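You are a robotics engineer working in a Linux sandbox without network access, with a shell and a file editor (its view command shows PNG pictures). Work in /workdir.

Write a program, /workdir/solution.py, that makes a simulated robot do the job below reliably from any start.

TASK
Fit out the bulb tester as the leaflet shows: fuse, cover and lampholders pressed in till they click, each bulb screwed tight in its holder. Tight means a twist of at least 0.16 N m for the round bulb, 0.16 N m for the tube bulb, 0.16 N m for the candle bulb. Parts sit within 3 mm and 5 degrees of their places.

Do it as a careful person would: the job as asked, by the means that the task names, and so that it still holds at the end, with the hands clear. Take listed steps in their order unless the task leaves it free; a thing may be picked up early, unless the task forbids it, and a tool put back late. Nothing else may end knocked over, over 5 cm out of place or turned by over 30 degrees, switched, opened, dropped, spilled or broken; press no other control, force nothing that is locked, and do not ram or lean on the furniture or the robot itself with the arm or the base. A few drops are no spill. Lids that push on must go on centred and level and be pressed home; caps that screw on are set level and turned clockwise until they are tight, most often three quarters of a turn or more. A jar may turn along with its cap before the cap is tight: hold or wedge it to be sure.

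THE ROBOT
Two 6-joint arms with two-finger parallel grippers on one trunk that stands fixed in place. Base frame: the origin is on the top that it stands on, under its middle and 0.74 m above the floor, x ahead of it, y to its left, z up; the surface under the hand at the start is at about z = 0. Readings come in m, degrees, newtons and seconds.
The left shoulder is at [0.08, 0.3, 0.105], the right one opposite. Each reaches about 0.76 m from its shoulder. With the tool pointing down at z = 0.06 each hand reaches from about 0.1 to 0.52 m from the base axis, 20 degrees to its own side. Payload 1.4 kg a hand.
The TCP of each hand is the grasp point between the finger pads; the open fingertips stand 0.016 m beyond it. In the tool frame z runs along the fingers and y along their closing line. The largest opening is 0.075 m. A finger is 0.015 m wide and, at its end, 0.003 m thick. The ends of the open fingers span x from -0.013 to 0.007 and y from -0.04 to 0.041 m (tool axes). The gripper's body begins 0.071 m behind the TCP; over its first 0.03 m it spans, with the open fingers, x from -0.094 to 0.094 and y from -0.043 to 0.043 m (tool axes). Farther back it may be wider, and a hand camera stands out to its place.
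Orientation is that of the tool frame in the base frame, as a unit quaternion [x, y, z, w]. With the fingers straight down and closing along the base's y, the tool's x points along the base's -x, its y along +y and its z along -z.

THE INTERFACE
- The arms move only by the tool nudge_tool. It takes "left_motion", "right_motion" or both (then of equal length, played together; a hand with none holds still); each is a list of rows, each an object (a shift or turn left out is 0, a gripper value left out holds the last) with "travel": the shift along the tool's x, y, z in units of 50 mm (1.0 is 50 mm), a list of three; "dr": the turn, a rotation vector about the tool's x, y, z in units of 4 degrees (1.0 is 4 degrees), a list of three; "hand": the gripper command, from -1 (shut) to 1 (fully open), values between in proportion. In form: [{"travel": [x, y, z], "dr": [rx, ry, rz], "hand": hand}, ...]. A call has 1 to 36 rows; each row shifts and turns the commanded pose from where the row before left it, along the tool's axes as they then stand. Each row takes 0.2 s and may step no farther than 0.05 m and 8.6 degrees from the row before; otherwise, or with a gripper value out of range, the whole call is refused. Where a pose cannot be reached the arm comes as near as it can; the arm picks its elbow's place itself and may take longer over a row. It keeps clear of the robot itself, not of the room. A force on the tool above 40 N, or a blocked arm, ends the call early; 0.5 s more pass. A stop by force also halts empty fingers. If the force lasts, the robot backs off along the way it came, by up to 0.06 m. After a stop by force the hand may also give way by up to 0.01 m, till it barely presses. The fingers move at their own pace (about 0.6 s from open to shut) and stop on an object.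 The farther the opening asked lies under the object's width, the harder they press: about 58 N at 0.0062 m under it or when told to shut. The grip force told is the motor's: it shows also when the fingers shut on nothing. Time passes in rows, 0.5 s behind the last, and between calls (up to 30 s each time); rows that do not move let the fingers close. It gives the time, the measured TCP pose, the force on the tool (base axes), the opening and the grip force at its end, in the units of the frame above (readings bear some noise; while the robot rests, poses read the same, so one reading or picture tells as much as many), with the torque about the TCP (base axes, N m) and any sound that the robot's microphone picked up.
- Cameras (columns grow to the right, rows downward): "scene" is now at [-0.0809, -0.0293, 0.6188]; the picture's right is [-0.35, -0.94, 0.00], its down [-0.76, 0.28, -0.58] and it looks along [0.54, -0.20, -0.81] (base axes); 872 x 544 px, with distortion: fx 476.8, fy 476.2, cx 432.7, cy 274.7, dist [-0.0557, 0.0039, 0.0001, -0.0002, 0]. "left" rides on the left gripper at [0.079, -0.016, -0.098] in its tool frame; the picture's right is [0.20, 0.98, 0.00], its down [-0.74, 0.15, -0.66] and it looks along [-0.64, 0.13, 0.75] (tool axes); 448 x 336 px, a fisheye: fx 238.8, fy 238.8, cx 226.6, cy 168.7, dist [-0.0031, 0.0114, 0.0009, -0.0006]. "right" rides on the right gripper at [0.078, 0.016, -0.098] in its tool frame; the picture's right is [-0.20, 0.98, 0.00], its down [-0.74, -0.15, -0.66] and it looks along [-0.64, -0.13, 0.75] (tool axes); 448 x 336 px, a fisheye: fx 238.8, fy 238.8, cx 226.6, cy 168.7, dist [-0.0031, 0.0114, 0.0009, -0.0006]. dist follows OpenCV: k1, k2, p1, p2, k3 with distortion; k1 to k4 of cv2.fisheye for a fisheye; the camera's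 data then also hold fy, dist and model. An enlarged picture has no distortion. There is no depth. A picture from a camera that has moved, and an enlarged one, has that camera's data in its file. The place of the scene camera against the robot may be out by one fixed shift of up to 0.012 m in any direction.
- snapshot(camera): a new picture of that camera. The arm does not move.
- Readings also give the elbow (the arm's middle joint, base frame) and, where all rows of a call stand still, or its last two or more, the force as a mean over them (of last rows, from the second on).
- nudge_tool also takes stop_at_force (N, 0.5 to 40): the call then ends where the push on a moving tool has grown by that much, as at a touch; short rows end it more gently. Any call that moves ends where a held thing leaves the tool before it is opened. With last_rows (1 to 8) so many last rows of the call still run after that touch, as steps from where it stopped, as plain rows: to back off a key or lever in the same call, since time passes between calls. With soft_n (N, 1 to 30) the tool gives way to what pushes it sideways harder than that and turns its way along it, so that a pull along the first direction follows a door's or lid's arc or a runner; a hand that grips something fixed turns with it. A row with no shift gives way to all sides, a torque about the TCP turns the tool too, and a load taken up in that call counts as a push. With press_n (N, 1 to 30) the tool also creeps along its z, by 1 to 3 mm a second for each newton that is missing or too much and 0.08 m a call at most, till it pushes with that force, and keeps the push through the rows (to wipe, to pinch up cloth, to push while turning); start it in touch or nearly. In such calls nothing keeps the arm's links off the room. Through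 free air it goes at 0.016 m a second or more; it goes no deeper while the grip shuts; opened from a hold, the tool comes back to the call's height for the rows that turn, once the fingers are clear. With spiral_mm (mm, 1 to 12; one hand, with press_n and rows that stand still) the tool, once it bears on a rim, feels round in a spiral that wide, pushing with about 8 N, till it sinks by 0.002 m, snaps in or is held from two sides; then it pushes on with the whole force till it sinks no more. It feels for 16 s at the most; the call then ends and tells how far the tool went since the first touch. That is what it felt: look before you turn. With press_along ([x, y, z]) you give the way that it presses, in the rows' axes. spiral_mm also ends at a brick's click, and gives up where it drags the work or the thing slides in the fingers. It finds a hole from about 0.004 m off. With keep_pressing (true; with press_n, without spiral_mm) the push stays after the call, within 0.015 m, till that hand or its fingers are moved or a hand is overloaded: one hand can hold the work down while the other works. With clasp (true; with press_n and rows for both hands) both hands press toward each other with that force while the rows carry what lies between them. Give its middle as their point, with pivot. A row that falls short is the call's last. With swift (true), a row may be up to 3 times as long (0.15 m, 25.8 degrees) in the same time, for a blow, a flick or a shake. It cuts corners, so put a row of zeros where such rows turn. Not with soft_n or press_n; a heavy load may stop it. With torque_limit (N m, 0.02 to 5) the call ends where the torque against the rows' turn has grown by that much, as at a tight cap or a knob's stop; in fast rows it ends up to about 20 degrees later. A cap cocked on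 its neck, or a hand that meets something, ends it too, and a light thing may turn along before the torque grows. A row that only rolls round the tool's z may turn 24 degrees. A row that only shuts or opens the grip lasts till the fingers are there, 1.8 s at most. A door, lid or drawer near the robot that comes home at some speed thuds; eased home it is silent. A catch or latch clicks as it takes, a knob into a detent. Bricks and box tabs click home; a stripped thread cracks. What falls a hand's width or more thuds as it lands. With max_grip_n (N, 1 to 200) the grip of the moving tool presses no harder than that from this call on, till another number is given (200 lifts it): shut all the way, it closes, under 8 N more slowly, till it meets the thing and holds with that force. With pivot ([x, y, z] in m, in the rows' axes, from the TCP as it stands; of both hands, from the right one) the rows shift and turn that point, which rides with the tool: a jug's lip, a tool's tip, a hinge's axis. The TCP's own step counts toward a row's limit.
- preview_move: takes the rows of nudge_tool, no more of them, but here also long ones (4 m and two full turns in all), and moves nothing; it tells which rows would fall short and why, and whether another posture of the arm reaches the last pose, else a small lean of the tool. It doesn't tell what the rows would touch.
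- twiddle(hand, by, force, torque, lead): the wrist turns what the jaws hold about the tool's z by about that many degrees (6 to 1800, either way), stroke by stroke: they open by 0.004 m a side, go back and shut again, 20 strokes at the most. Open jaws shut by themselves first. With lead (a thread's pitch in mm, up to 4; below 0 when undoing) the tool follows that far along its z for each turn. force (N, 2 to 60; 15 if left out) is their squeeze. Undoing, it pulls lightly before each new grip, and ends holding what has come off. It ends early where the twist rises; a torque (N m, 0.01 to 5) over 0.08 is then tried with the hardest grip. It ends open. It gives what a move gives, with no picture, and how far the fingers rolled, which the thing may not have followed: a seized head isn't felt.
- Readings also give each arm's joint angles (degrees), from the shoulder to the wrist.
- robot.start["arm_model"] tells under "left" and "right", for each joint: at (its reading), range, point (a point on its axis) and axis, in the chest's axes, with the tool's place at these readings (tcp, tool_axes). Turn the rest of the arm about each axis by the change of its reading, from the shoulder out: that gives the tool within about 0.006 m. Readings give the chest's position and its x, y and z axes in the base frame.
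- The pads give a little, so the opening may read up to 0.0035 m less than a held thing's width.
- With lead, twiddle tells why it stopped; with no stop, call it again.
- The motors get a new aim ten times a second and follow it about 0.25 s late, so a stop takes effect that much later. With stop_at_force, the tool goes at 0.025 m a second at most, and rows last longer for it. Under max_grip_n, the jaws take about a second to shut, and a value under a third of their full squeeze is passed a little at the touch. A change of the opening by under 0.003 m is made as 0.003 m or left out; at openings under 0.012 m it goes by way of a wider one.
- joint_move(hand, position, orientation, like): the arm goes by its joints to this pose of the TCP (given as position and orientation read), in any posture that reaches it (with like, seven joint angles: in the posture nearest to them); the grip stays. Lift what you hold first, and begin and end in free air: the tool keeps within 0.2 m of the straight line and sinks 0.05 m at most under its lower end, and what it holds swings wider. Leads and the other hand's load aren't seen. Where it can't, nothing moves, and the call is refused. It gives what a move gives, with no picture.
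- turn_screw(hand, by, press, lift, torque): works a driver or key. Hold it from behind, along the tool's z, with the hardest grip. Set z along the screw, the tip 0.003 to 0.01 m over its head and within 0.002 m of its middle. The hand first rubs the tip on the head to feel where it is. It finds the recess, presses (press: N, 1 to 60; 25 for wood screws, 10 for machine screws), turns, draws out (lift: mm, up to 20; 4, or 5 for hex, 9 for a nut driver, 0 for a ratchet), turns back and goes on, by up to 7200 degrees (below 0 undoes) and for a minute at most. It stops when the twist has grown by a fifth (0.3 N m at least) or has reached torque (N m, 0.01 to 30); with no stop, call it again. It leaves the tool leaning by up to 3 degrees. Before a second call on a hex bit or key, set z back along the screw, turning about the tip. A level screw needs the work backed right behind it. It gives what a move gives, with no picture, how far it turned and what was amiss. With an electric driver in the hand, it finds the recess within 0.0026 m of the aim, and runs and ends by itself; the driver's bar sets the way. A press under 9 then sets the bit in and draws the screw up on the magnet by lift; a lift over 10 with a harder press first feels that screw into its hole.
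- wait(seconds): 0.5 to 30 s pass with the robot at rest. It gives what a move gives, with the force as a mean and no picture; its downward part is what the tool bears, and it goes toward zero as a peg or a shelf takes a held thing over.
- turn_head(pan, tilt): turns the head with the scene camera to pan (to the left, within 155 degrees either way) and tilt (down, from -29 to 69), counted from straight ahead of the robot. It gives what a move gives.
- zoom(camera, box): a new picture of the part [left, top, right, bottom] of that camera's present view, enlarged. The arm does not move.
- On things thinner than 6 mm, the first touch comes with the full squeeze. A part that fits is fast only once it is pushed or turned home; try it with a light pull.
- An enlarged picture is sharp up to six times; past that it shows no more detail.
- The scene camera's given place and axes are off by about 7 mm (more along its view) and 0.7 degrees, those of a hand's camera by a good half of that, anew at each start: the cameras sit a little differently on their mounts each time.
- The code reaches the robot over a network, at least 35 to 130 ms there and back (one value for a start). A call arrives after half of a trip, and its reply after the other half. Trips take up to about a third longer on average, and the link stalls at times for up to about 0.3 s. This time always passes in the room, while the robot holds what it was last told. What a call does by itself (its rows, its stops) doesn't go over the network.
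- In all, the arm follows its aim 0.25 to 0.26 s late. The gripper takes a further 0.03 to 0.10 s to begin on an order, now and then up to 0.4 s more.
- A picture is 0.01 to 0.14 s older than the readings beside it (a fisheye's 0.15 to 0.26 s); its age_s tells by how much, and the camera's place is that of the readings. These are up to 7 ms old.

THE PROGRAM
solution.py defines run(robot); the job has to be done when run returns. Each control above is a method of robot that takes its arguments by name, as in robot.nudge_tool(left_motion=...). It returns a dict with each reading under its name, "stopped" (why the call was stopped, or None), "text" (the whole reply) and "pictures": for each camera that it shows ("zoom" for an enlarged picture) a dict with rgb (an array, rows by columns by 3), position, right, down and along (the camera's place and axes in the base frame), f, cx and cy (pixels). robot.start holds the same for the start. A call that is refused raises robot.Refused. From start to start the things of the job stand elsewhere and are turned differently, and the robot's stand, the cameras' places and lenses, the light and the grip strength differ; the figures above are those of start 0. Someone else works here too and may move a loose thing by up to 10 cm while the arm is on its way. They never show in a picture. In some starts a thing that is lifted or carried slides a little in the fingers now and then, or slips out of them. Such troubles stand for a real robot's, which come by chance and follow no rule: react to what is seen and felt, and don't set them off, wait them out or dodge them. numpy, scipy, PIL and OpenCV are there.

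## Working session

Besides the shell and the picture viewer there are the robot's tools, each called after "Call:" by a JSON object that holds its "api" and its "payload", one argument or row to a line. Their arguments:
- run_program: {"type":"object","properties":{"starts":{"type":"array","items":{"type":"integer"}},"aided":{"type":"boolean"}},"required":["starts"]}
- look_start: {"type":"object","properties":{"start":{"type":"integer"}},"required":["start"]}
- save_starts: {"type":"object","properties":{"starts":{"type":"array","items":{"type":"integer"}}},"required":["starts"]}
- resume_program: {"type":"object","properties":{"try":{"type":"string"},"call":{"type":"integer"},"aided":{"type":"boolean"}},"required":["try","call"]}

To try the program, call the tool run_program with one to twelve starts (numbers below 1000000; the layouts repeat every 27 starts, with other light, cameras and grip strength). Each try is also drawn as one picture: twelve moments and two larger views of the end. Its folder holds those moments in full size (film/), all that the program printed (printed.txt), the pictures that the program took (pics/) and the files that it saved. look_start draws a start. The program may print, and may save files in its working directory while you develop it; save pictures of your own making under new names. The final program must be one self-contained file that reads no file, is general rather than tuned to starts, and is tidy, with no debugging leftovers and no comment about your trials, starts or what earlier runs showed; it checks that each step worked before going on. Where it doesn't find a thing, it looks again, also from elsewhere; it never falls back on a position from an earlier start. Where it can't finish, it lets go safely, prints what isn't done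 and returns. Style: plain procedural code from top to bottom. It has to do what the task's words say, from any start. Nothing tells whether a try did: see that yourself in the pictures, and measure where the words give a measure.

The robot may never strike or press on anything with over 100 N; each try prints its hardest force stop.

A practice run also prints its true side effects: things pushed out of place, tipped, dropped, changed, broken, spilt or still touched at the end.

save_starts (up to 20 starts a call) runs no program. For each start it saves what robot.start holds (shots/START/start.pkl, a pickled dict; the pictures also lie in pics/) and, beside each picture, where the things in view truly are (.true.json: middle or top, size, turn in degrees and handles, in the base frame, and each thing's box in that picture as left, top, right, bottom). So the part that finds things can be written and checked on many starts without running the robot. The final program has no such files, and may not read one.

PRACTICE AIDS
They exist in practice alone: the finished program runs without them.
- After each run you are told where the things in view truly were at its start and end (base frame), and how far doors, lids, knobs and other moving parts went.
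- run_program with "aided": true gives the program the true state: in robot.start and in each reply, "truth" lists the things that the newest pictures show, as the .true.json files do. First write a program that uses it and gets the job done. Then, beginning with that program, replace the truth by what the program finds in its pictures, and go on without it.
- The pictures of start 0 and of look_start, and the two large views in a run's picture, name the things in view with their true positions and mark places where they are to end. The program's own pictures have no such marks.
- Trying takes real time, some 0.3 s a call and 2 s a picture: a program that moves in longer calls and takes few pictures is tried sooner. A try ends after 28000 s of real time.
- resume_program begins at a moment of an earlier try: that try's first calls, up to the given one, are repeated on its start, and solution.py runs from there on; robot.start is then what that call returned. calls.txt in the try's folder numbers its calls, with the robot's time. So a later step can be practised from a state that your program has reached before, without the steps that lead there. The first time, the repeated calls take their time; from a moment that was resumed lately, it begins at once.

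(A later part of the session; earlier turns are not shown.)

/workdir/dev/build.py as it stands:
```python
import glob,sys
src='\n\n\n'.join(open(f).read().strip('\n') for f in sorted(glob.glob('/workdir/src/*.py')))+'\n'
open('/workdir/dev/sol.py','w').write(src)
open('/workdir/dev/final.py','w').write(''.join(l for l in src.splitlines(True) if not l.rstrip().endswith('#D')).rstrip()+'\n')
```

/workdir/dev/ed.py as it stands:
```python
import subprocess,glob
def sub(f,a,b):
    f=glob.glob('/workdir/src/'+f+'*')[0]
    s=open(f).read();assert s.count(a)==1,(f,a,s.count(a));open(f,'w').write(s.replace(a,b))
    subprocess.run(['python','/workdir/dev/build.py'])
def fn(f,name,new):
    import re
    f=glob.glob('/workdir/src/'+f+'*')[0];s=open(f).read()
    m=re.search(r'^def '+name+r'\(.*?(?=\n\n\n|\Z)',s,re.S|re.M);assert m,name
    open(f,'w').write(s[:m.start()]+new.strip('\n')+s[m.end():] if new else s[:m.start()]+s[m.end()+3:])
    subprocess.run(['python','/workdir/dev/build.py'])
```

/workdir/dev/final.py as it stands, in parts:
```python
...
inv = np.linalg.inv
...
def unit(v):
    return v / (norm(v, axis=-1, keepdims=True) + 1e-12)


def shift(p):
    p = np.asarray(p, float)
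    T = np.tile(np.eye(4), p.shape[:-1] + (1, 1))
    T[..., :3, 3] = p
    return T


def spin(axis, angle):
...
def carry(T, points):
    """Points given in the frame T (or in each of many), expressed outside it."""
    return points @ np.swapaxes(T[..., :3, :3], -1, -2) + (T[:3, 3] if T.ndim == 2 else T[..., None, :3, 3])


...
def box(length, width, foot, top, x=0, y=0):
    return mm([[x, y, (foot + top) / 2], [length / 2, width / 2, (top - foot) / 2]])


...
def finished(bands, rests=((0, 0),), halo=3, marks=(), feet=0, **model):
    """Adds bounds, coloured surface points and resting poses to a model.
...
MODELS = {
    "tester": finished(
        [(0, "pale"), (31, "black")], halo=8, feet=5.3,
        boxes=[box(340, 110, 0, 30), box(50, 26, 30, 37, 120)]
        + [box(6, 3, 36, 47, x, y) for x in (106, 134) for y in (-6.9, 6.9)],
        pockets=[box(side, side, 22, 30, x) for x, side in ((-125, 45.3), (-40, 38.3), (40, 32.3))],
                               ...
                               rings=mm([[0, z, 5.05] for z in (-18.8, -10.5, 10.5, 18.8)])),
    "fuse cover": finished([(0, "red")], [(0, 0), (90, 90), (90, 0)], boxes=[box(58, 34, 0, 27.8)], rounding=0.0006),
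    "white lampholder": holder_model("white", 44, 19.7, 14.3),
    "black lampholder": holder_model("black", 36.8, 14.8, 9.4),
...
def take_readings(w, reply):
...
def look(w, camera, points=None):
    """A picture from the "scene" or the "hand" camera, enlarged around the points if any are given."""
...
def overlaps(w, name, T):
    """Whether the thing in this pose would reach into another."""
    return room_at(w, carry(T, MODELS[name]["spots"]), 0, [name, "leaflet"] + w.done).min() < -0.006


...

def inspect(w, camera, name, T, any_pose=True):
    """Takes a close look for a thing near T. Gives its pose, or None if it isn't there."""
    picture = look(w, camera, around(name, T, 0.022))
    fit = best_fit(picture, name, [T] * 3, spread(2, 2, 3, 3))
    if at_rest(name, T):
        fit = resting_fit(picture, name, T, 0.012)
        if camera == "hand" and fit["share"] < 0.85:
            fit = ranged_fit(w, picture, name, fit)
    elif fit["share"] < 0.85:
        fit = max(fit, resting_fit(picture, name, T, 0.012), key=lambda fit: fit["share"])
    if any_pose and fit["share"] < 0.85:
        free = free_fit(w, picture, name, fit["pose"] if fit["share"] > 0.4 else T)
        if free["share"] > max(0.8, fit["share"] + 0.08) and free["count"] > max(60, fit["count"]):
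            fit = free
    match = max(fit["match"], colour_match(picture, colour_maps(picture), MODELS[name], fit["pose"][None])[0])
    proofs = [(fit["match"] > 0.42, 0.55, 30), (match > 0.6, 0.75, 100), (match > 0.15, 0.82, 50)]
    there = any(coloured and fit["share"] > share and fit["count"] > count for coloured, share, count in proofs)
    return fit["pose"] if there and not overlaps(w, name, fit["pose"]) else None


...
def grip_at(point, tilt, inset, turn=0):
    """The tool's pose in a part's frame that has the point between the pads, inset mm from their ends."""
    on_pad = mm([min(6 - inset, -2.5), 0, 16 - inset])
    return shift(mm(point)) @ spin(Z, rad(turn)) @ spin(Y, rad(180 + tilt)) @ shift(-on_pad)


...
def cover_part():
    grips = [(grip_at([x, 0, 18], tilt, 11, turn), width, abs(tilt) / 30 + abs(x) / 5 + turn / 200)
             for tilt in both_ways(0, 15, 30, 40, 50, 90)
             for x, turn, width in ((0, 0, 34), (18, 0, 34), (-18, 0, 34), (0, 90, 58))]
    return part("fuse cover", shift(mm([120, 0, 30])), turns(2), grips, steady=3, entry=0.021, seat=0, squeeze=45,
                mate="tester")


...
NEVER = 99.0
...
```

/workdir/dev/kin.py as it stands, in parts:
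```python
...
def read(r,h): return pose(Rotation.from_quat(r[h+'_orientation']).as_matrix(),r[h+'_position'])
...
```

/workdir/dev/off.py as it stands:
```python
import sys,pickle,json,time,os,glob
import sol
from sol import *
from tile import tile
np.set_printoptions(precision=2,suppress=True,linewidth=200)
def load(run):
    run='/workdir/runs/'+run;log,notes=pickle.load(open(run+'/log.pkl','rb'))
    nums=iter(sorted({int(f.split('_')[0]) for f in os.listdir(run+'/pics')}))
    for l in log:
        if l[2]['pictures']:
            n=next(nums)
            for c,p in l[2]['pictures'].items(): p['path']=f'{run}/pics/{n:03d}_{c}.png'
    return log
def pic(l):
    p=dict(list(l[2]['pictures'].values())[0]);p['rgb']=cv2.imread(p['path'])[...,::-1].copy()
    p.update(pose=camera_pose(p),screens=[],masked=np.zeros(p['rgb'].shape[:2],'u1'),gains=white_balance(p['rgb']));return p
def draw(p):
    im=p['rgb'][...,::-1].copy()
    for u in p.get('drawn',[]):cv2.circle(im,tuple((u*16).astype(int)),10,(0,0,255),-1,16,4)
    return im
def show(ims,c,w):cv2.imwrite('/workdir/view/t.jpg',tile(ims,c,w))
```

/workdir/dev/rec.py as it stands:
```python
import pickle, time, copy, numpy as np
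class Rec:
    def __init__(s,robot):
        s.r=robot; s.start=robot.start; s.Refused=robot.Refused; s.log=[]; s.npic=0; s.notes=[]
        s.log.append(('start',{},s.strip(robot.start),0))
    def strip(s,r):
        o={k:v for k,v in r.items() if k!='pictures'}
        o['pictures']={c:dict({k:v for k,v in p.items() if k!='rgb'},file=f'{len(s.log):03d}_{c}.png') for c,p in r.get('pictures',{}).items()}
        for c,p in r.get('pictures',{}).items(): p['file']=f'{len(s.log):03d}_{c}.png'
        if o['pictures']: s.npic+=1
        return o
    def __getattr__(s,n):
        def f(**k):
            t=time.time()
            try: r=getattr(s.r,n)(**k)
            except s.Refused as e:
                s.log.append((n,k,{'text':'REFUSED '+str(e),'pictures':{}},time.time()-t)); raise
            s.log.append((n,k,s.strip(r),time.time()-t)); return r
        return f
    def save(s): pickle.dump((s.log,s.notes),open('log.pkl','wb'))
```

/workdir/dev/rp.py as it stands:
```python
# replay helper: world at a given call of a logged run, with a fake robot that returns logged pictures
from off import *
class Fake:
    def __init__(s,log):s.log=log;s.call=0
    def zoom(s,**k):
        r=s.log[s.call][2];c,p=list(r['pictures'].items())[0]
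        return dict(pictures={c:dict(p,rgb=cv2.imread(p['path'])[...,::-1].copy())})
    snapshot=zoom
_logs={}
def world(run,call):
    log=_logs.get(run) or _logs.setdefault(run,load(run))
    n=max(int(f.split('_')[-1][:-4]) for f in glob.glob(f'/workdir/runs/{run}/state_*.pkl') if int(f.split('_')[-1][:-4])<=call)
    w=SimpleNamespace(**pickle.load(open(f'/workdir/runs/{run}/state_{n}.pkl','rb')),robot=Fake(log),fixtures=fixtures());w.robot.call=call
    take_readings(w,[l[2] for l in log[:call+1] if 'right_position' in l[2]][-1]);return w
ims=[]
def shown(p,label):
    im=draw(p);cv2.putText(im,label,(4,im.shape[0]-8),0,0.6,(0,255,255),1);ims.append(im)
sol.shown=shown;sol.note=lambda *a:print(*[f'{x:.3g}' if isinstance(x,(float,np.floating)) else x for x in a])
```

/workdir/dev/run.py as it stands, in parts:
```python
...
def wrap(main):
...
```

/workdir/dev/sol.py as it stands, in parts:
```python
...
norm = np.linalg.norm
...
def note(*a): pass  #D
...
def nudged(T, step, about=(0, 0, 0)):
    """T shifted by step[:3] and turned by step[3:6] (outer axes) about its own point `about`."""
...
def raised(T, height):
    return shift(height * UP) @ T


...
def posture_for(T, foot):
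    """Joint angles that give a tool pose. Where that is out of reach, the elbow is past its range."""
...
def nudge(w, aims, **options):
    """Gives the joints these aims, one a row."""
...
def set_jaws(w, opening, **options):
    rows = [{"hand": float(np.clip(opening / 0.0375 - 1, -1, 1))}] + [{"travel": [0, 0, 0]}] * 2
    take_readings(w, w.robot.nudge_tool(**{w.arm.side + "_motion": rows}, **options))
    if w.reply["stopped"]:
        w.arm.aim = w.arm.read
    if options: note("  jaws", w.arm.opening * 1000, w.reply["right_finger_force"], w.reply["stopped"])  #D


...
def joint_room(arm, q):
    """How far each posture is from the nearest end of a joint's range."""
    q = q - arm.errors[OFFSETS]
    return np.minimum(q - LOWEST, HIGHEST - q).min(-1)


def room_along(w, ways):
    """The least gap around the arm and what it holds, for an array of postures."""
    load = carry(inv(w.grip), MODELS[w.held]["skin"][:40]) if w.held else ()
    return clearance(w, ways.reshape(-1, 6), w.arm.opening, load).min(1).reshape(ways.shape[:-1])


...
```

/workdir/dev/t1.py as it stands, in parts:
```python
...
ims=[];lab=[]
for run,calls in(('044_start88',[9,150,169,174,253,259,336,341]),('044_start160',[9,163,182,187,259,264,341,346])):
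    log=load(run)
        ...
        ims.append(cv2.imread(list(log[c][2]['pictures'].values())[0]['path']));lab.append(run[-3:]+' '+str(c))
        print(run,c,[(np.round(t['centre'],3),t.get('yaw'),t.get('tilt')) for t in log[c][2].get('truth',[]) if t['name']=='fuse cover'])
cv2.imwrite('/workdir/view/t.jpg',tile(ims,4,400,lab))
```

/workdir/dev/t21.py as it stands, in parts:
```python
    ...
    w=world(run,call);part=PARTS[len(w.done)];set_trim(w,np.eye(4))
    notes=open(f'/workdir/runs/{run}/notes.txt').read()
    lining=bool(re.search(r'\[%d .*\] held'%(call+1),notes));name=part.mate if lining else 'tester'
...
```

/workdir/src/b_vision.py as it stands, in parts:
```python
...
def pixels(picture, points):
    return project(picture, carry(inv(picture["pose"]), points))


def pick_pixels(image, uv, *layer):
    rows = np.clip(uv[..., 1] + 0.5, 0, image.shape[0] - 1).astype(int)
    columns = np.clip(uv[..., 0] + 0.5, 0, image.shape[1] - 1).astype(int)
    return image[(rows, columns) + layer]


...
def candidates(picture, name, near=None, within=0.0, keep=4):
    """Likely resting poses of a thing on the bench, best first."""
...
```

View /workdir/view/t.jpg

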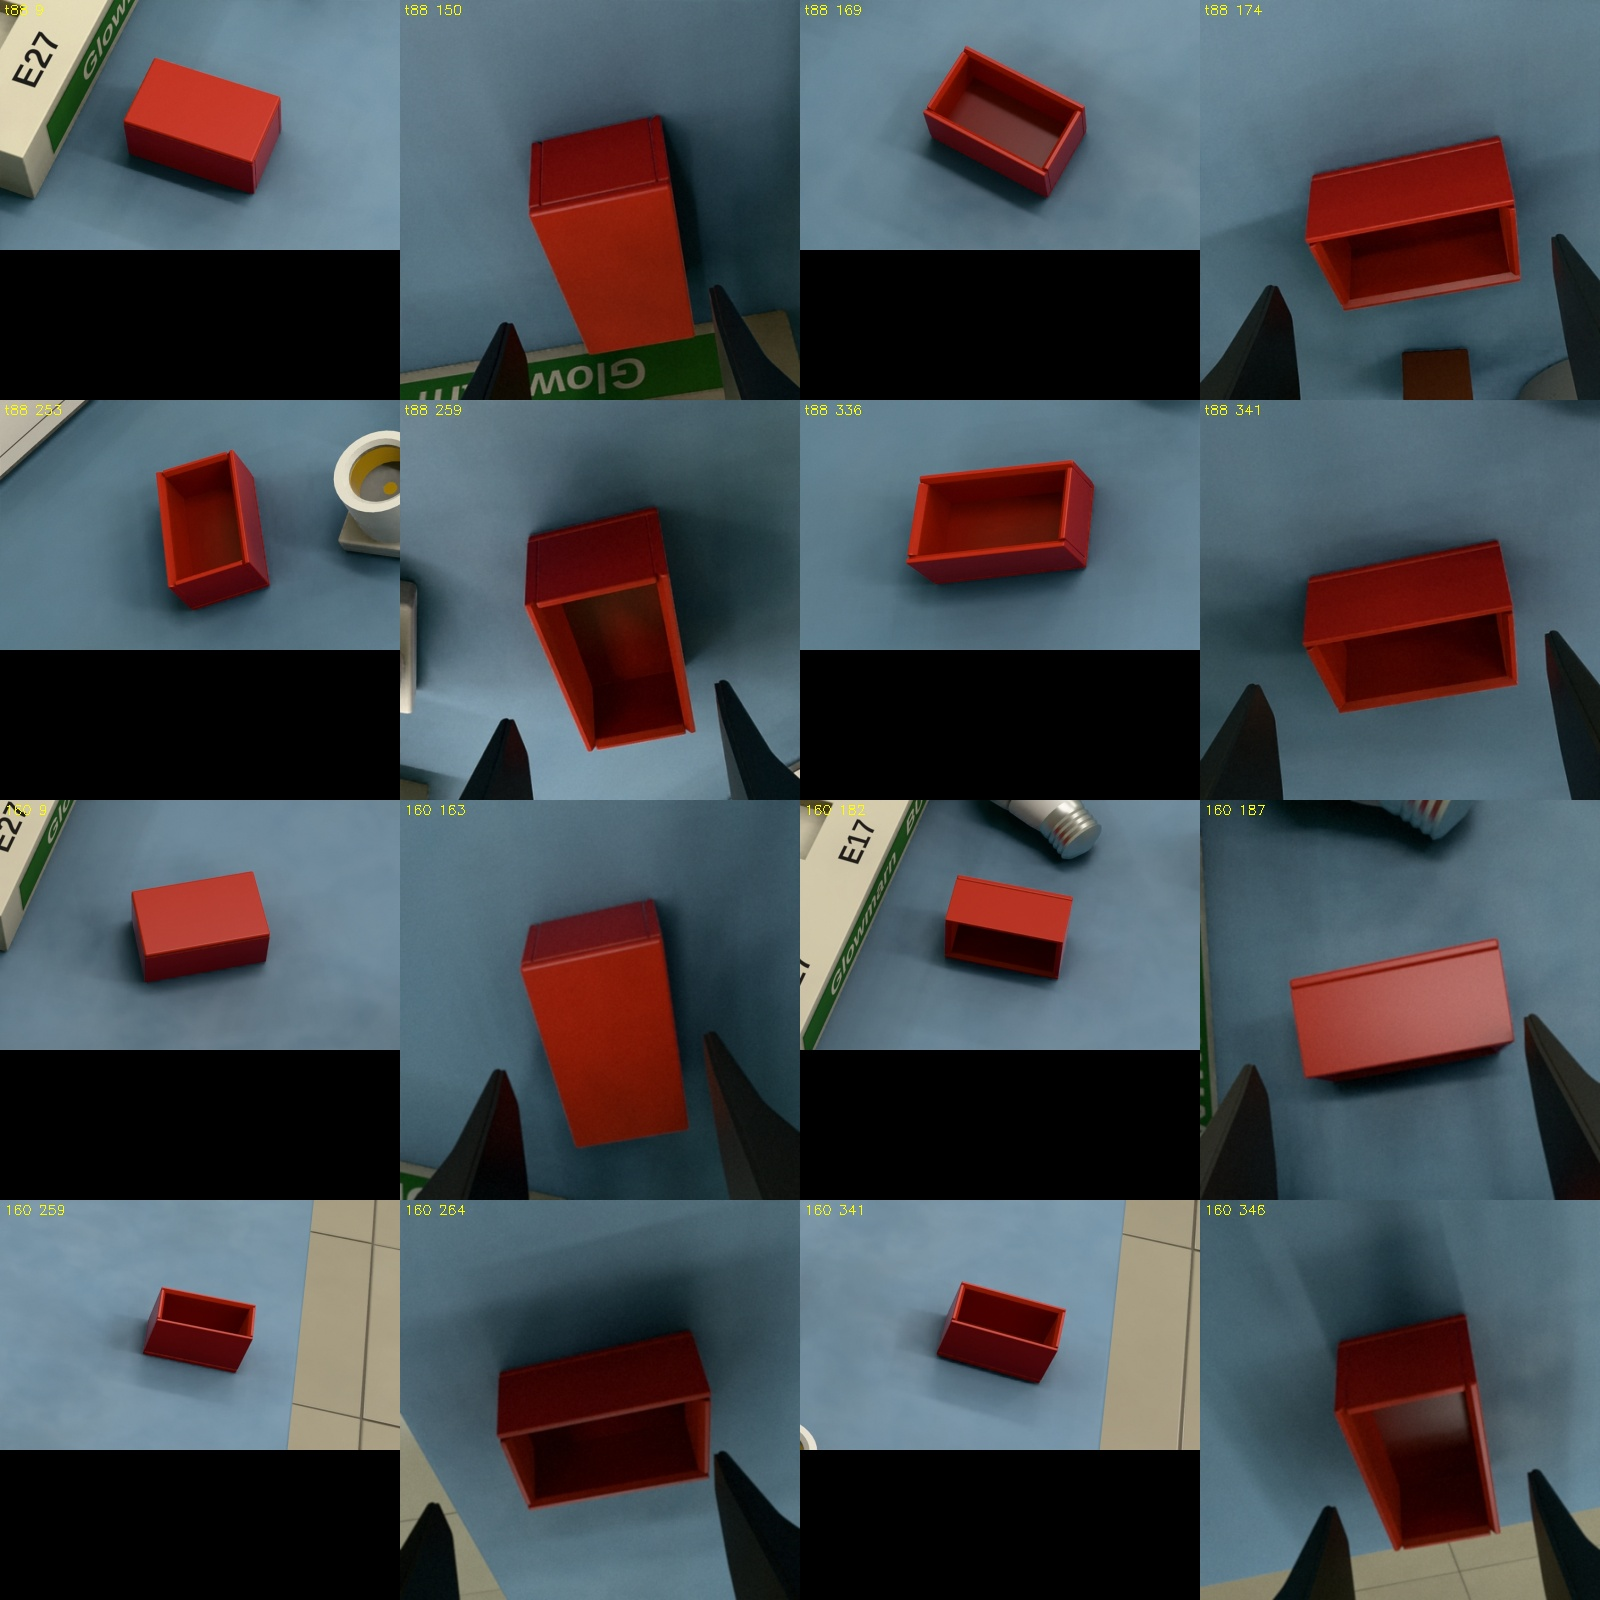

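```bash
cd /workdir/dev && cat > e1.py <<'E'
from ed import *
sub('a','''    "fuse cover": finished([(0, "red")], [(0, 0), (90, 90), (90, 0)], boxes=[box(58, 34, 0, 27.8)], rounding=0.0006),
''','''    "fuse cover": finished([(0, "red")], [(0, 0), (90, 90), (90, 0), (180, 0)], boxes=[box(58, 34, 0, 27.8)],
                           rounding=0.0006),
''')
sub('e','''def inspect(w, camera''','''def cover_way_round(picture, T, before):
    """The cover's outline doesn't tell its top from its open side; only the open side is darker than its rim."""
    middle, half = MODELS["fuse cover"]["boxes"][0]
    options = [T, T @ shift(middle) @ spin(X, np.pi) @ shift(-middle)]
    corners = np.array([[1, 1, 0], [1, -1, 0], [-1, -1, 0], [-1, 1, 0]])
    outline = np.linspace(corners, np.roll(corners, 1, 0), 12).reshape(-1, 3)
    for this, other in (options, options[::-1]):
        if unit(carry(inv(this), picture["pose"][:3, 3]))[Z] < -0.2:
            rim, inside = (pixels(picture, carry(this, outline * (half - inset))) for inset in (0.0014, 0.007))
            seen = pick_pixels(picture["masked"], rim) + pick_pixels(picture["masked"], inside) == 0
            darker = pick_pixels(picture["rgb"], inside, 0) < 0.85 * pick_pixels(picture["rgb"], rim, 0)
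            note("cover face", darker[seen].mean(), seen.sum())  #D
            if seen.mean() > 0.4:
                return this if darker[seen].mean() > 0.3 else other
    return max(options, key=lambda option: option[:3, Z] @ before[:3, Z])


def inspect(w, camera''')
sub('e','''    return fit["pose"] if there and not overlaps(w, name, fit["pose"]) else None
''','''    if not there or overlaps(w, name, fit["pose"]):
        return None
    return cover_way_round(picture, fit["pose"], T) if name == "fuse cover" else fit["pose"]
''')
sub('f','''             for x, turn, width in ((0, 0, 34), (18, 0, 34), (-18, 0, 34), (0, 90, 58))]
''','''             for x, turn, width in ((0, 0, 34), (18, 0, 34), (-18, 0, 34), (0, 90, 58))]
    grips += [(grip_at([0, 0, 11], tilt, 11, turn), width, NEVER)
              for tilt in both_ways(125, 140) for turn, width in ((0, 34), (90, 58))]
''')
E
python e1.py; cat > t2.py <<'E'
from rp import *
import re,sys
res=[]
vals=[]
sol.note=lambda *a:vals.append(a[1:]) if a[0]=='cover face' else None
sol.shown=lambda *a:None
runs=['044_start88','044_start160']+[os.path.basename(r) for r in sorted(glob.glob('/workdir/runs/03[35]_*'))]
for run in runs[int(sys.argv[1])::2]:
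    if not os.path.exists(f'/workdir/runs/{run}/notes.txt'):continue
    log=load(run)
    calls=[(int(m[1]),m[2]) for m in re.finditer(r'\[(\d+) .*inspect (\w+) fuse cover \S+ \S+ (0\.[89]|1 )',open(f'/workdir/runs/{run}/notes.txt').read())][:14]
    for c,cam in calls:
        try:
            n=min(int(f.split('_')[-1][:-4]) for f in glob.glob(f'/workdir/runs/{run}/state_*.pkl') if int(f.split('_')[-1][:-4])>0)
            w=world(run,max(c,n));w.robot.call=c;take_readings(w,[l[2] for l in log[:c+1] if 'right_position' in l[2]][-1])
            w.held=None
            p=look(w,cam,np.zeros((2,3))+[.3,0,0])
            ray=p['pose'][:3,:3]@[(p['rgb'].shape[1]/2-p['cx'])/p['f'],(p['rgb'].shape[0]/2-p['cy'])/p['f'],1];o=p['pose'][:3,3]
            P=o+ray*(0.014-o[2])/ray[2]
            T=candidates(p,'fuse cover',P,0.03)[0][1]
            vals.clear();T=inspect(w,cam,'fuse cover',T)
            tr=[t['tilt'] for l in log[max(c-3,0):c+4] for t in l[2].get('truth') or [] if t['name']=='fuse cover']
            print(run,c,cam,None if T is None else int(np.degrees(np.arccos(np.clip(T[2,2],-1,1)))),tr[:1],[(round(float(a),2),int(b)) for a,b in vals],flush=True)
        except Exception as e:print(run,c,'ERR',repr(e))
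E
export OMP_NUM_THREADS=1; (timeout 500 python t2.py 0 > /tmp/a0 &  timeout 500 python t2.py 1 > /tmp/a1; wait); cat /tmp/a0 /tmp/a1
```

```text
044_start88 9 scene 0 [0] [(0.0, 48)]
044_start88 150 hand 0 [0] [(0.0, 48)]
044_start88 169 scene 179 [] [(1.0, 48)]
044_start88 174 hand 179 [] [(1.0, 48)]
044_start88 253 scene 179 [180] [(1.0, 48)]
044_start88 259 hand 179 [180] [(1.0, 48)]
044_start88 336 scene 179 [] [(1.0, 48)]
044_start88 341 hand 179 [] [(0.92, 48)]
044_start88 416 scene 179 [] [(1.0, 48)]
044_start88 422 hand 179 [] [(0.71, 48)]
044_start88 498 scene 179 [180] [(1.0, 48)]
044_start88 503 hand 177 [180] [(0.71, 48)]
044_start88 583 scene 179 [180] [(1.0, 48)]
044_start88 588 hand 179 [180] [(0.96, 48)]
033_start27 9 scene 0 [0] [(0.0, 48)]
033_start27 108 hand 0 [0] [(0.04, 48)]
033_start58 9 scene 0 [0] [(0.0, 48)]
033_start58 171 hand 0 [0] [(0.0, 48)]
033_start62 9 scene 0 [0] [(0.0, 48)]
033_start62 104 hand 0 [0] [(0.0, 48)]
033_start64 9 scene 0 [0] [(0.0, 48)]
033_start64 107 hand 0 [0] [(0.0, 48)]
033_start67 9 scene 0 [0] [(0.0, 48)]
033_start67 105 hand 0 [0] [(0.0, 48)]
033_start72 9 scene 0 [0] [(0.0, 48)]
033_start72 132 hand 0 [0] [(0.0, 48)]
035_start109 9 scene 0 [0] [(0.0, 48)]
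035_start109 107 hand 0 [0] [(0.0, 48)]
035_start113 9 scene 0 [0] [(0.0, 48)]
035_start113 124 hand 0 [0] [(0.0, 48)]
035_start117 9 scene 0 [0] [(0.0, 48)]
035_start117 124 hand 0 [0] [(0.06, 48)]
035_start122 9 scene 0 [0] [(0.0, 48)]
035_start122 125 hand 0 [0] [(0.0, 48)]
035_start127 9 scene 0 [0] [(0.0, 48)]
035_start127 140 hand 0 [0] [(0.0, 48)]
035_start130 9 scene 0 [0] [(0.0, 48)]
035_start130 148 scene 0 [0] [(0.0, 48)]
035_start130 154 scene 0 [0] [(0.0, 48)]
035_start130 163 hand 0 [0] [(0.0, 48)]
035_start130 187 hand 0 [0] [(0.0, 48)]
035_start130 206 hand 0 [0] [(0.0, 48)]
035_start130 229 hand 0 [0] [(0.0, 48)]
035_start130 253 hand 0 [0] [(0.0, 48)]
035_start130 257 hand 0 [0] [(0.0, 48)]
044_start160 9 scene 0 [0] [(0.0, 48)]
044_start160 163 hand 0 [0] [(0.0, 48)]
044_start160 182 scene 89 [90] [(0.98, 48)]
044_start160 187 hand None [90] []
044_start160 259 scene 179 [] [(1.0, 48)]
044_start160 264 hand 179 [] [(1.0, 48)]
044_start160 341 scene 179 [180] [(1.0, 48)]
044_start160 346 hand 179 [180] [(0.9, 48)]
044_start160 427 scene 179 [180] [(1.0, 48)]
044_start160 432 hand 179 [180] [(1.0, 48)]
044_start160 513 scene 179 [] [(1.0, 48)]
044_start160 518 hand 179 [] [(1.0, 48)]
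044_start160 597 scene 179 [180] [(1.0, 48)]
044_start160 601 hand 179 [180] [(1.0, 48)]
033_start56 9 scene 0 [0] [(0.0, 48)]
033_start56 122 hand 0 [0] [(0.02, 48)]
033_start59 12 scene 0 [0] [(0.0, 48)]
033_start59 119 hand 0 [0] [(0.0, 48)]
033_start63 9 scene 0 [0] [(0.0, 48)]
033_start63 127 hand 0 [0] [(0.08, 48)]
033_start65 9 scene 0 [0] [(0.0, 48)]
033_start65 129 hand 0 [0] [(0.0, 48)]
033_start71 9 scene 0 [0] [(0.0, 48)]
033_start71 112 hand 0 [0] [(0.0, 48)]
033_start71 116 hand 0 [0] [(0.0, 48)]
033_start74 9 scene 0 [0] [(0.0, 48)]
033_start74 122 hand 0 [0] [(0.08, 48)]
035_start111 9 scene 0 [0] [(0.0, 48)]
035_start111 109 hand 0 [0] [(0.0, 48)]
035_start114 9 scene 0 [0] [(0.0, 48)]
035_start114 108 hand 0 [0] [(0.08, 48)]
035_start120 9 scene None [0] []
035_start120 10 scene None [0] []
035_start120 30 scene None [0] []
035_start120 96 ERR IndexError('list index out of range')
035_start120 163 hand 0 [0] [(0.0, 48)]
035_start123 9 scene 0 [0] [(0.0, 48)]
035_start123 132 hand 0 [0] [(0.0, 48)]
035_start128 9 scene 0 [0] [(0.0, 48)]
035_start128 121 hand 0 [0] [(0.0, 48)]
035_start134 9 scene 0 [0] [(0.0, 48)]
035_start134 151 hand 0 [0] [(0.0, 48)]
```

```bash
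cd /workdir/dev && python - <<'E'
from ed import *
sub('e','darker[seen].mean() > 0.3 else','darker[seen].mean() > 0.4 else')
E
cat run.py; cat > drops2.py <<'E'
import sys; sys.path.insert(0,'/workdir/dev')
from run import wrap
import sol, numpy as np
real_go=sol.go;dropped=set();R=np.random.default_rng()
def go(w,goal,rest=1):
    if w.held=='fuse cover' and w.held not in dropped:
        dropped.add(w.held)
        T=sol.raised(w.arm.tool,0.045)
        for _ in range(200):
            v=R.normal(size=3)*[1,1,0];v=v/np.linalg.norm(v)*R.uniform(.7,1.0)
            q=sol.posture_for(sol.nudged(T,np.r_[0,0,0,v]),w.arm.foot)
            if sol.joint_room(w.arm,q)>0.03 and sol.room_along(w,q[None])[0]>0.015:break
        real_go(w,q)
        sol.note('INJECT',w.held,w.arm.tool[:3,3]*1000)
        sol.set_jaws(w,min(w.arm.opening+.02,.075));sol.set_jaws(w,0);sol.nudge(w,w.arm.aim[None])
    real_go(w,goal,rest)
sol.go=go
run=wrap(sol.run)
E
cp drops2.py ../solution.py; cat ../src/d_motion.py | sed -n 30,250p
```

```text
import sys,os,time,pickle,traceback
os.environ['OMP_NUM_THREADS']='1'
import numpy as np, cv2
import sol
from rec import Rec
np.set_printoptions(precision=2,suppress=True,linewidth=220)
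def wrap(main):
    def run(robot):
        R=Rec(robot);f=open('notes.txt','w');t0=time.time();R.t=0
        def note(*a):
            ts=[l[2]['time_s'] for l in R.log[-30:] if 'time_s' in l[2]]
            print(f'[{len(R.log)-1} {ts[-1] if ts else 0:.0f}s r{time.time()-t0:.0f}]',*[f'{x:.3g}' if isinstance(x,(float,np.floating)) else x for x in a],file=f,flush=True)
        os.makedirs('fit',exist_ok=True);cnt=[0]
        def shown(p,label):
            im=p['rgb'][...,::-1].copy()
            cv2.drawContours(im,cv2.findContours(p['masked'],1,1)[0],-1,(255,0,255))
            for u in p.get('drawn',[]):cv2.circle(im,tuple((u*16).astype(int)),10,(0,0,255),-1,16,4)
            cv2.putText(im,label,(4,im.shape[0]-8),0,0.5,(0,255,255),1);cnt[0]+=1
            cv2.imwrite(f'fit/{len(R.log)-1:03d}_{cnt[0]:03d}_{label.split()[0]}.jpg',im,[1,88])
        sol.note=note;sol.shown=shown;sol.compare=compare;sol.save=lambda w:save(w,str(len(R.log)-1))
        try: main(R)
        except Exception: note(traceback.format_exc());print(traceback.format_exc()[-700:])
        finally: R.save()
    return run
def save(w,name):
    d={k:v for k,v in vars(w).items() if k not in('robot','fixtures')}
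    d['views']={c:{k:v for k,v in p.items() if k not in('maps','screens')} for c,p in d['views'].items()}
    pickle.dump(d,open(f'state_{name}.pkl','wb'));sol.note('SAVED',name)
def restore(robot,path):
    w=sol.SimpleNamespace(**pickle.load(open('/workdir/runs/'+path,'rb')),robot=robot,fixtures=sol.fixtures())
    w.heard='';w.done=getattr(w,'done',[]);sol.take_readings(w,robot.wait(seconds=0.5))
    for a in (w.arm,w.idle):a.aim=a.read if not hasattr(a,'aim') or abs(a.aim-a.read).max()>.1 else a.aim
    return w
def truth(robot):
    t={}
    for l in robot.log:
        for x in l[2].get('truth') or []: t[x['name']]=x
    return t
def compare(w):
    t=truth(w.robot);S=sol.FEET['right']@sol.inv(w.arm.foot)
    sol.note('vs truth',*[f"{n[:3]}{n.split()[-1][:2]} "+(str(((sol.carry(w.things[n],sol.MODELS[n]['middle'])-t[n]['centre'])*1000).round().astype(int)) if n in w.things else 'MISSING') for n in t])
def where(w,part,tag=''):
    g=sol.goal_pose(w,part);T=w.arm.tool@sol.inv(w.grip);d=sol.gap(g,sol.nearest_twin(part,T,g));R=w.things['tester'][:3,:3]
    sol.note('  AT',tag,d[:3]@R*1000,np.degrees(d[3:]@R),'F',np.array(w.reply['right_force']),[t['centre'] for t in w.reply.get('truth') or [] if t['name']==part.name])
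def true(w,part):
    p=sol.look(w,'scene',sol.around(part.name,sol.goal_pose(w,part),.02));sol.shown(p,'true');t=truth(w.robot)[part.name];sol.note('  TRUE',t['centre'],t['tilt'],t['yaw'])
        arm.foot = true_foot(arm, arm.errors)
        arm.q = true_posture(arm.errors, arm.read)
        arm.tool = tool_pose(arm.q, arm.foot)


def set_trim(w, trim):
    """Sets a correction of the arm's pose that holds only near its present posture."""
    w.arm.trim = trim
    take_readings(w, w.reply)


def change_arms(w):
    w.arm, w.idle = w.idle, w.arm


def nudge(w, aims, **options):
    """Gives the joints these aims, one a row."""
    arm = w.arm
    for first in range(0, len(aims), 36):
        ladder = np.vstack([arm.aim, aims[first:first + 36]])
        poses = tool_pose(ladder, FEET[arm.side])
        rows = [{"travel": (step[:3] / 0.05).tolist(), "dr": (step[3:] / rad(4)).tolist()}
                for step in gap(np.eye(4), inv(poses[:-1]) @ poses[1:]).round(8)]
        take_readings(w, w.robot.nudge_tool(**{arm.side + "_motion": rows}, **options))
        short = re.search(r"out of reach.*?rows? (\d+)", w.reply["text"])
        arm.aim = ladder[int(short[1]) - 1 if short else -1]
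        if options or w.reply["stopped"] or "heard" in w.reply["text"] or "reach" in w.reply["text"]: note("  nudge", options, "F", np.array(w.reply["right_force"]), "M", np.array(w.reply["right_wrist_torque"]), "open", w.arm.opening * 1000, w.reply["right_finger_force"], [t for t in w.reply["text"].splitlines() if not t.startswith(("left_", "right_", "time", "chest", "head", "right joints"))])  #D
        if w.reply["stopped"] or short and norm(w.reply[arm.side + "_force"]) < 5:
            arm.aim = arm.read
        if w.reply["stopped"] or short:
            break
    if w.held and (arm.opening < 0.004 or "left the tool" in w.reply["text"]):
        lost, w.held = w.held, None
        raise Setback("the %s slipped out of the fingers" % lost)


def aims_along(arm, postures, speed, rest):
    """Aims that lead through closely spaced true postures, easing in and out, and then rest for some rows."""
    q = motor_posture(arm.errors, np.vstack([arm.q, postures])) + arm.aim - arm.read
    q[:, ELBOW] = np.maximum(q[:, ELBOW], STRETCHED - rad(4))
    poses = tool_pose(q, FEET[arm.side])
    steps = gap(poses[:-1], poses[1:])
    way = np.r_[0, np.cumsum(np.maximum(norm(steps[:, :3], axis=1), 0.3 * norm(steps[:, 3:], axis=1)))]
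    count = int(way[-1] / (0.2 * speed)) + (3 if way[-1] > 0.005 else 1)
    paces = np.minimum(np.minimum(np.arange(count) + 0.5, count - 0.5 - np.arange(count)), 2)
    marks = np.r_[np.cumsum(paces) / paces.sum(), np.ones(rest)] * way[-1]
    return np.stack([np.interp(marks, way, joint) for joint in q.T], 1)


def line_to(arm, T):
    """The postures on the straight way to a true tool pose. The elbow always stays a little bent."""
    postures = posture_for(nudged(arm.tool, np.linspace(0, gap(arm.tool, T), 20)), arm.foot)
    postures += np.outer(np.maximum(STRETCHED - postures[:, ELBOW], 0), [0, -0.5, 1, -0.5, 0, 0])
    if norm(gap(tool_pose(postures[-1], arm.foot), T)[:3]) > 0.004:
        raise Setback("out of reach")
    return postures


def travel(w, postures, speed=0.18, rest=2):
    nudge(w, aims_along(w.arm, postures, speed, rest))
    miss = gap(w.arm.tool, tool_pose(postures[-1], w.arm.foot)); note("travel", np.degrees(w.arm.q), "miss", miss[:3] * 1000, np.degrees(miss[3:]))  #D
    if w.reply["stopped"]:
        raise Setback("the arm was stopped: " + w.reply["stopped"])


def slide(w, T, rest=1):
    travel(w, line_to(w.arm, T), 0.08, rest)


def strain_of(arm):
    """How far the tool's aim lies from where the tool is."""
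    return gap(*tool_pose(np.array([arm.read, arm.aim]), arm.foot))[:3]


def settle(w, T, within):
    """Brings the soft arm to a pose by correcting what is left of the way, less strictly each time."""
    for allowed in within * np.array([1, 1, 1.15, 1.3, 1.5, 1.8, 2.2, 2.6]):
        miss = gap(w.arm.tool, T)
        if norm(miss[:3] * [1, 1, 0.5]) < allowed and norm(miss[3:]) < 12 * allowed:
            return
        if norm(strain_of(w.arm)) > 0.025:
            break
        slide(w, T, rest=2)
        if "leant on" in w.reply["text"]:
            raise Setback("something is in the arm's way")
    if norm(gap(w.arm.tool, T)[:3]) > 0.003 + within:
        raise Setback("something is in the hand's way")


def relax(w):
    """Takes all strain off the joints."""
    nudge(w, np.linspace(w.arm.aim, w.arm.read, int(np.abs(w.arm.aim - w.arm.read).sum() / rad(5)) + 3))


def set_jaws(w, opening, **options):
    rows = [{"hand": float(np.clip(opening / 0.0375 - 1, -1, 1))}] + [{"travel": [0, 0, 0]}] * 2
    take_readings(w, w.robot.nudge_tool(**{w.arm.side + "_motion": rows}, **options))
    if w.reply["stopped"]:
        w.arm.aim = w.arm.read
    if options: note("  jaws", w.arm.opening * 1000, w.reply["right_finger_force"], w.reply["stopped"])  #D


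def surroundings(w, skip=()):
    """Models and poses of all that is known to stand on the bench."""
    stand = w.arm.foot @ inv(FEET[w.arm.side])
    return ([(model, stand @ T) for model, T in w.fixtures]
            + [(MODELS[name], T) for name, T in w.things.items() if name not in skip])


def room_at(w, P, radii, skip=()):
    """The gap, up to ROOM, between each ball and the nearest thing."""
    room = np.full(P.shape[:-1], ROOM)
    radii = radii + 0 * room
    for model, T in surroundings(w, skip):
        away = P - carry(T, model["middle"])
        near = np.einsum("...i,...i", away, away) < (model["reach"] + radii + ROOM) ** 2
        if near.any():
            room[near] = np.minimum(room[near], distance(model, carry(inv(T), P[near])) - radii[near]
                                    - model.get("margin", 0))
    others, sizes = arm_balls(w.idle.q, w.idle.foot, w.idle.opening)
    near = ((P > others.min(0) - 0.12) & (P < others.max(0) + 0.12)).all(-1)
    others, sizes = others[sizes > 0.01], sizes[sizes > 0.01] + 0.02
    room[near] = np.minimum(room[near], (cdist(P[near], others) - sizes).min(1) - radii[near])
    return room


def own_room(arm, q, opening):
    """For each posture, how far the arm is from itself and from the rest of the robot."""
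    P, radii = arm_balls(q, FEET[arm.side], opening)
    upper, hand = slice(len(ARM_BALLS[1])), slice(-len(hand_balls(0)), -2 * len(FINGER_BALLS))
    folded = norm(P[:, upper, None] - P[:, None, hand], axis=-1) - radii[upper, None] - radii[hand] - 0.006
    return np.minimum(folded.min((1, 2)), (barred_distance(P) - np.maximum(radii, 0.01))[:, 7:].min(1))


def clearance(w, q, opening, load=(), skip=()):
    """For each posture, the least gap around the arm, and that around the fingers and the points they carry.

    The arm has to clear the robot both as its control reads it and, by a margin, as it truly stands.
    """
    arm = w.arm
    P, radii = arm_balls(q, arm.foot, opening)
    truly = (barred_distance(carry(FEET[arm.side] @ inv(arm.foot), P)) - radii)[:, 7:-2 * len(FINGER_BALLS)]
    robot_room = np.minimum(truly.min(1) - 0.006, own_room(arm, q - arm.errors[OFFSETS], opening))
    P, radii = P[:, 3:], radii[3:]
    if len(load):
        P, radii = np.hstack([P, carry(tool_pose(q, arm.foot), load)]), np.r_[radii, np.zeros(len(load))]
    room = np.minimum(room_at(w, P, radii, skip), P[..., Z] - radii)
    return np.c_[np.minimum(room[:, radii >= 0.01].min(1), 2 * robot_room), room[:, radii < 0.01].min(1)]


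def joint_room(arm, q):
    """How far each posture is from the nearest end of a joint's range."""
    q = q - arm.errors[OFFSETS]
    return np.minimum(q - LOWEST, HIGHEST - q).min(-1)


def room_along(w, ways):
    """The least gap around the arm and what it holds, for an array of postures."""
    load = carry(inv(w.grip), MODELS[w.held]["skin"][:40]) if w.held else ()
    return clearance(w, ways.reshape(-1, 6), w.arm.opening, load).min(1).reshape(ways.shape[:-1])


def within_range(arm, q):
    return np.clip(q, *(arm.errors[OFFSETS] + [LOWEST + rad(3), HIGHEST - rad(3)]))


def way_out(w, q, wanted):
    """A posture near q to which the room grows fastest."""
    best = q
    if room_along(w, q) < wanted:
        for size in (1, 0.5, 0.25):
            steps = unit(best - q) + size * rng.normal(size=(40, 6)) * [1, 1, 1, 1, 0.5, 0.5]
            lengths = norm(gap(tool_pose(q, w.arm.foot), tool_pose(q + 0.01 * steps, w.arm.foot))[:, :3], axis=1)
            steps /= np.maximum(lengths / 0.01 / 0.05, norm(steps, axis=1) / 0.3)[:, None]
            options = np.vstack([best, within_range(w.arm, q + steps)])
            best = options[np.exp(-room_along(w, np.linspace(q, options, 7)[1:]) / 0.01).sum(0).argmin()]
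    return best


def find_path(w, goal):
    """A way in joint space: out into the open, across on a line that is bent till it is well clear, and in again."""
    arm, wanted = w.arm, ROOM * (0.7 if w.arm.sightings else 1)
    corners = np.linspace(way_out(w, arm.q, wanted), way_out(w, goal, wanted), 5)
    count = 9 + int(15 * np.abs(corners[-1] - corners[0])[:5].max())
    blend = np.array([np.interp(np.linspace(0, 4, count), range(5), row) for row in np.eye(5)]).T
    for size in np.tile(np.geomspace(0.4, 0.08, 3), 8):
        room = room_along(w, blend @ corners)
        if room.min() >= min(0.7 * wanted, room[0], room[-1]):
            break
        bends = rng.normal(size=(30, 1, 6)) * rng.uniform(size=(30, 1, 6)) * rng.integers(2, size=(30, 3, 1)) * size
        bends[0] = 0
        options = np.tile(corners, (30, 1, 1))
        options[:, 1:4] = within_range(arm, corners[1:4] + bends)
        tight = np.maximum(1 - room_along(w, blend @ options) / wanted, 0) ** 2
        length = norm(np.diff(options, axis=1) * [1, 1, 1, 0.6, 0.6, 0.3], axis=(1, 2))
        corners = options[(length + 5 * tight.mean(1) + 5 * tight.max(1)).argmin()]
    corners = np.vstack([arm.q, corners, goal])
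    way = np.vstack([np.linspace(a, b, 25) for a, b in zip(corners, corners[1:])])
    room = room_along(w, way)
    note("path", (room[::12] * 1000).round(), room.min() * 1000)  #D
    if room.min() < min(room[0], room[-1], 0.008) - 0.003:
        raise Setback("no free way")
    return way


def go(w, goal, rest=1):
    """Moves through free air to a posture."""
    arm = w.arm
    if joint_room(arm, goal) < -rad(1):
        raise Setback("out of reach")
    for _ in range(3):
        travel(w, find_path(w, goal), rest=rest)
        if norm(gap(arm.tool, tool_pose(goal, arm.foot)) / spread(20, 20, 4, 4)) < 1:
            arm.aim = arm.read + (arm.aim - arm.read) * 0.012 / max(norm(strain_of(arm)), 0.012)
            return
    raise Setback("the arm did not arrive")
```

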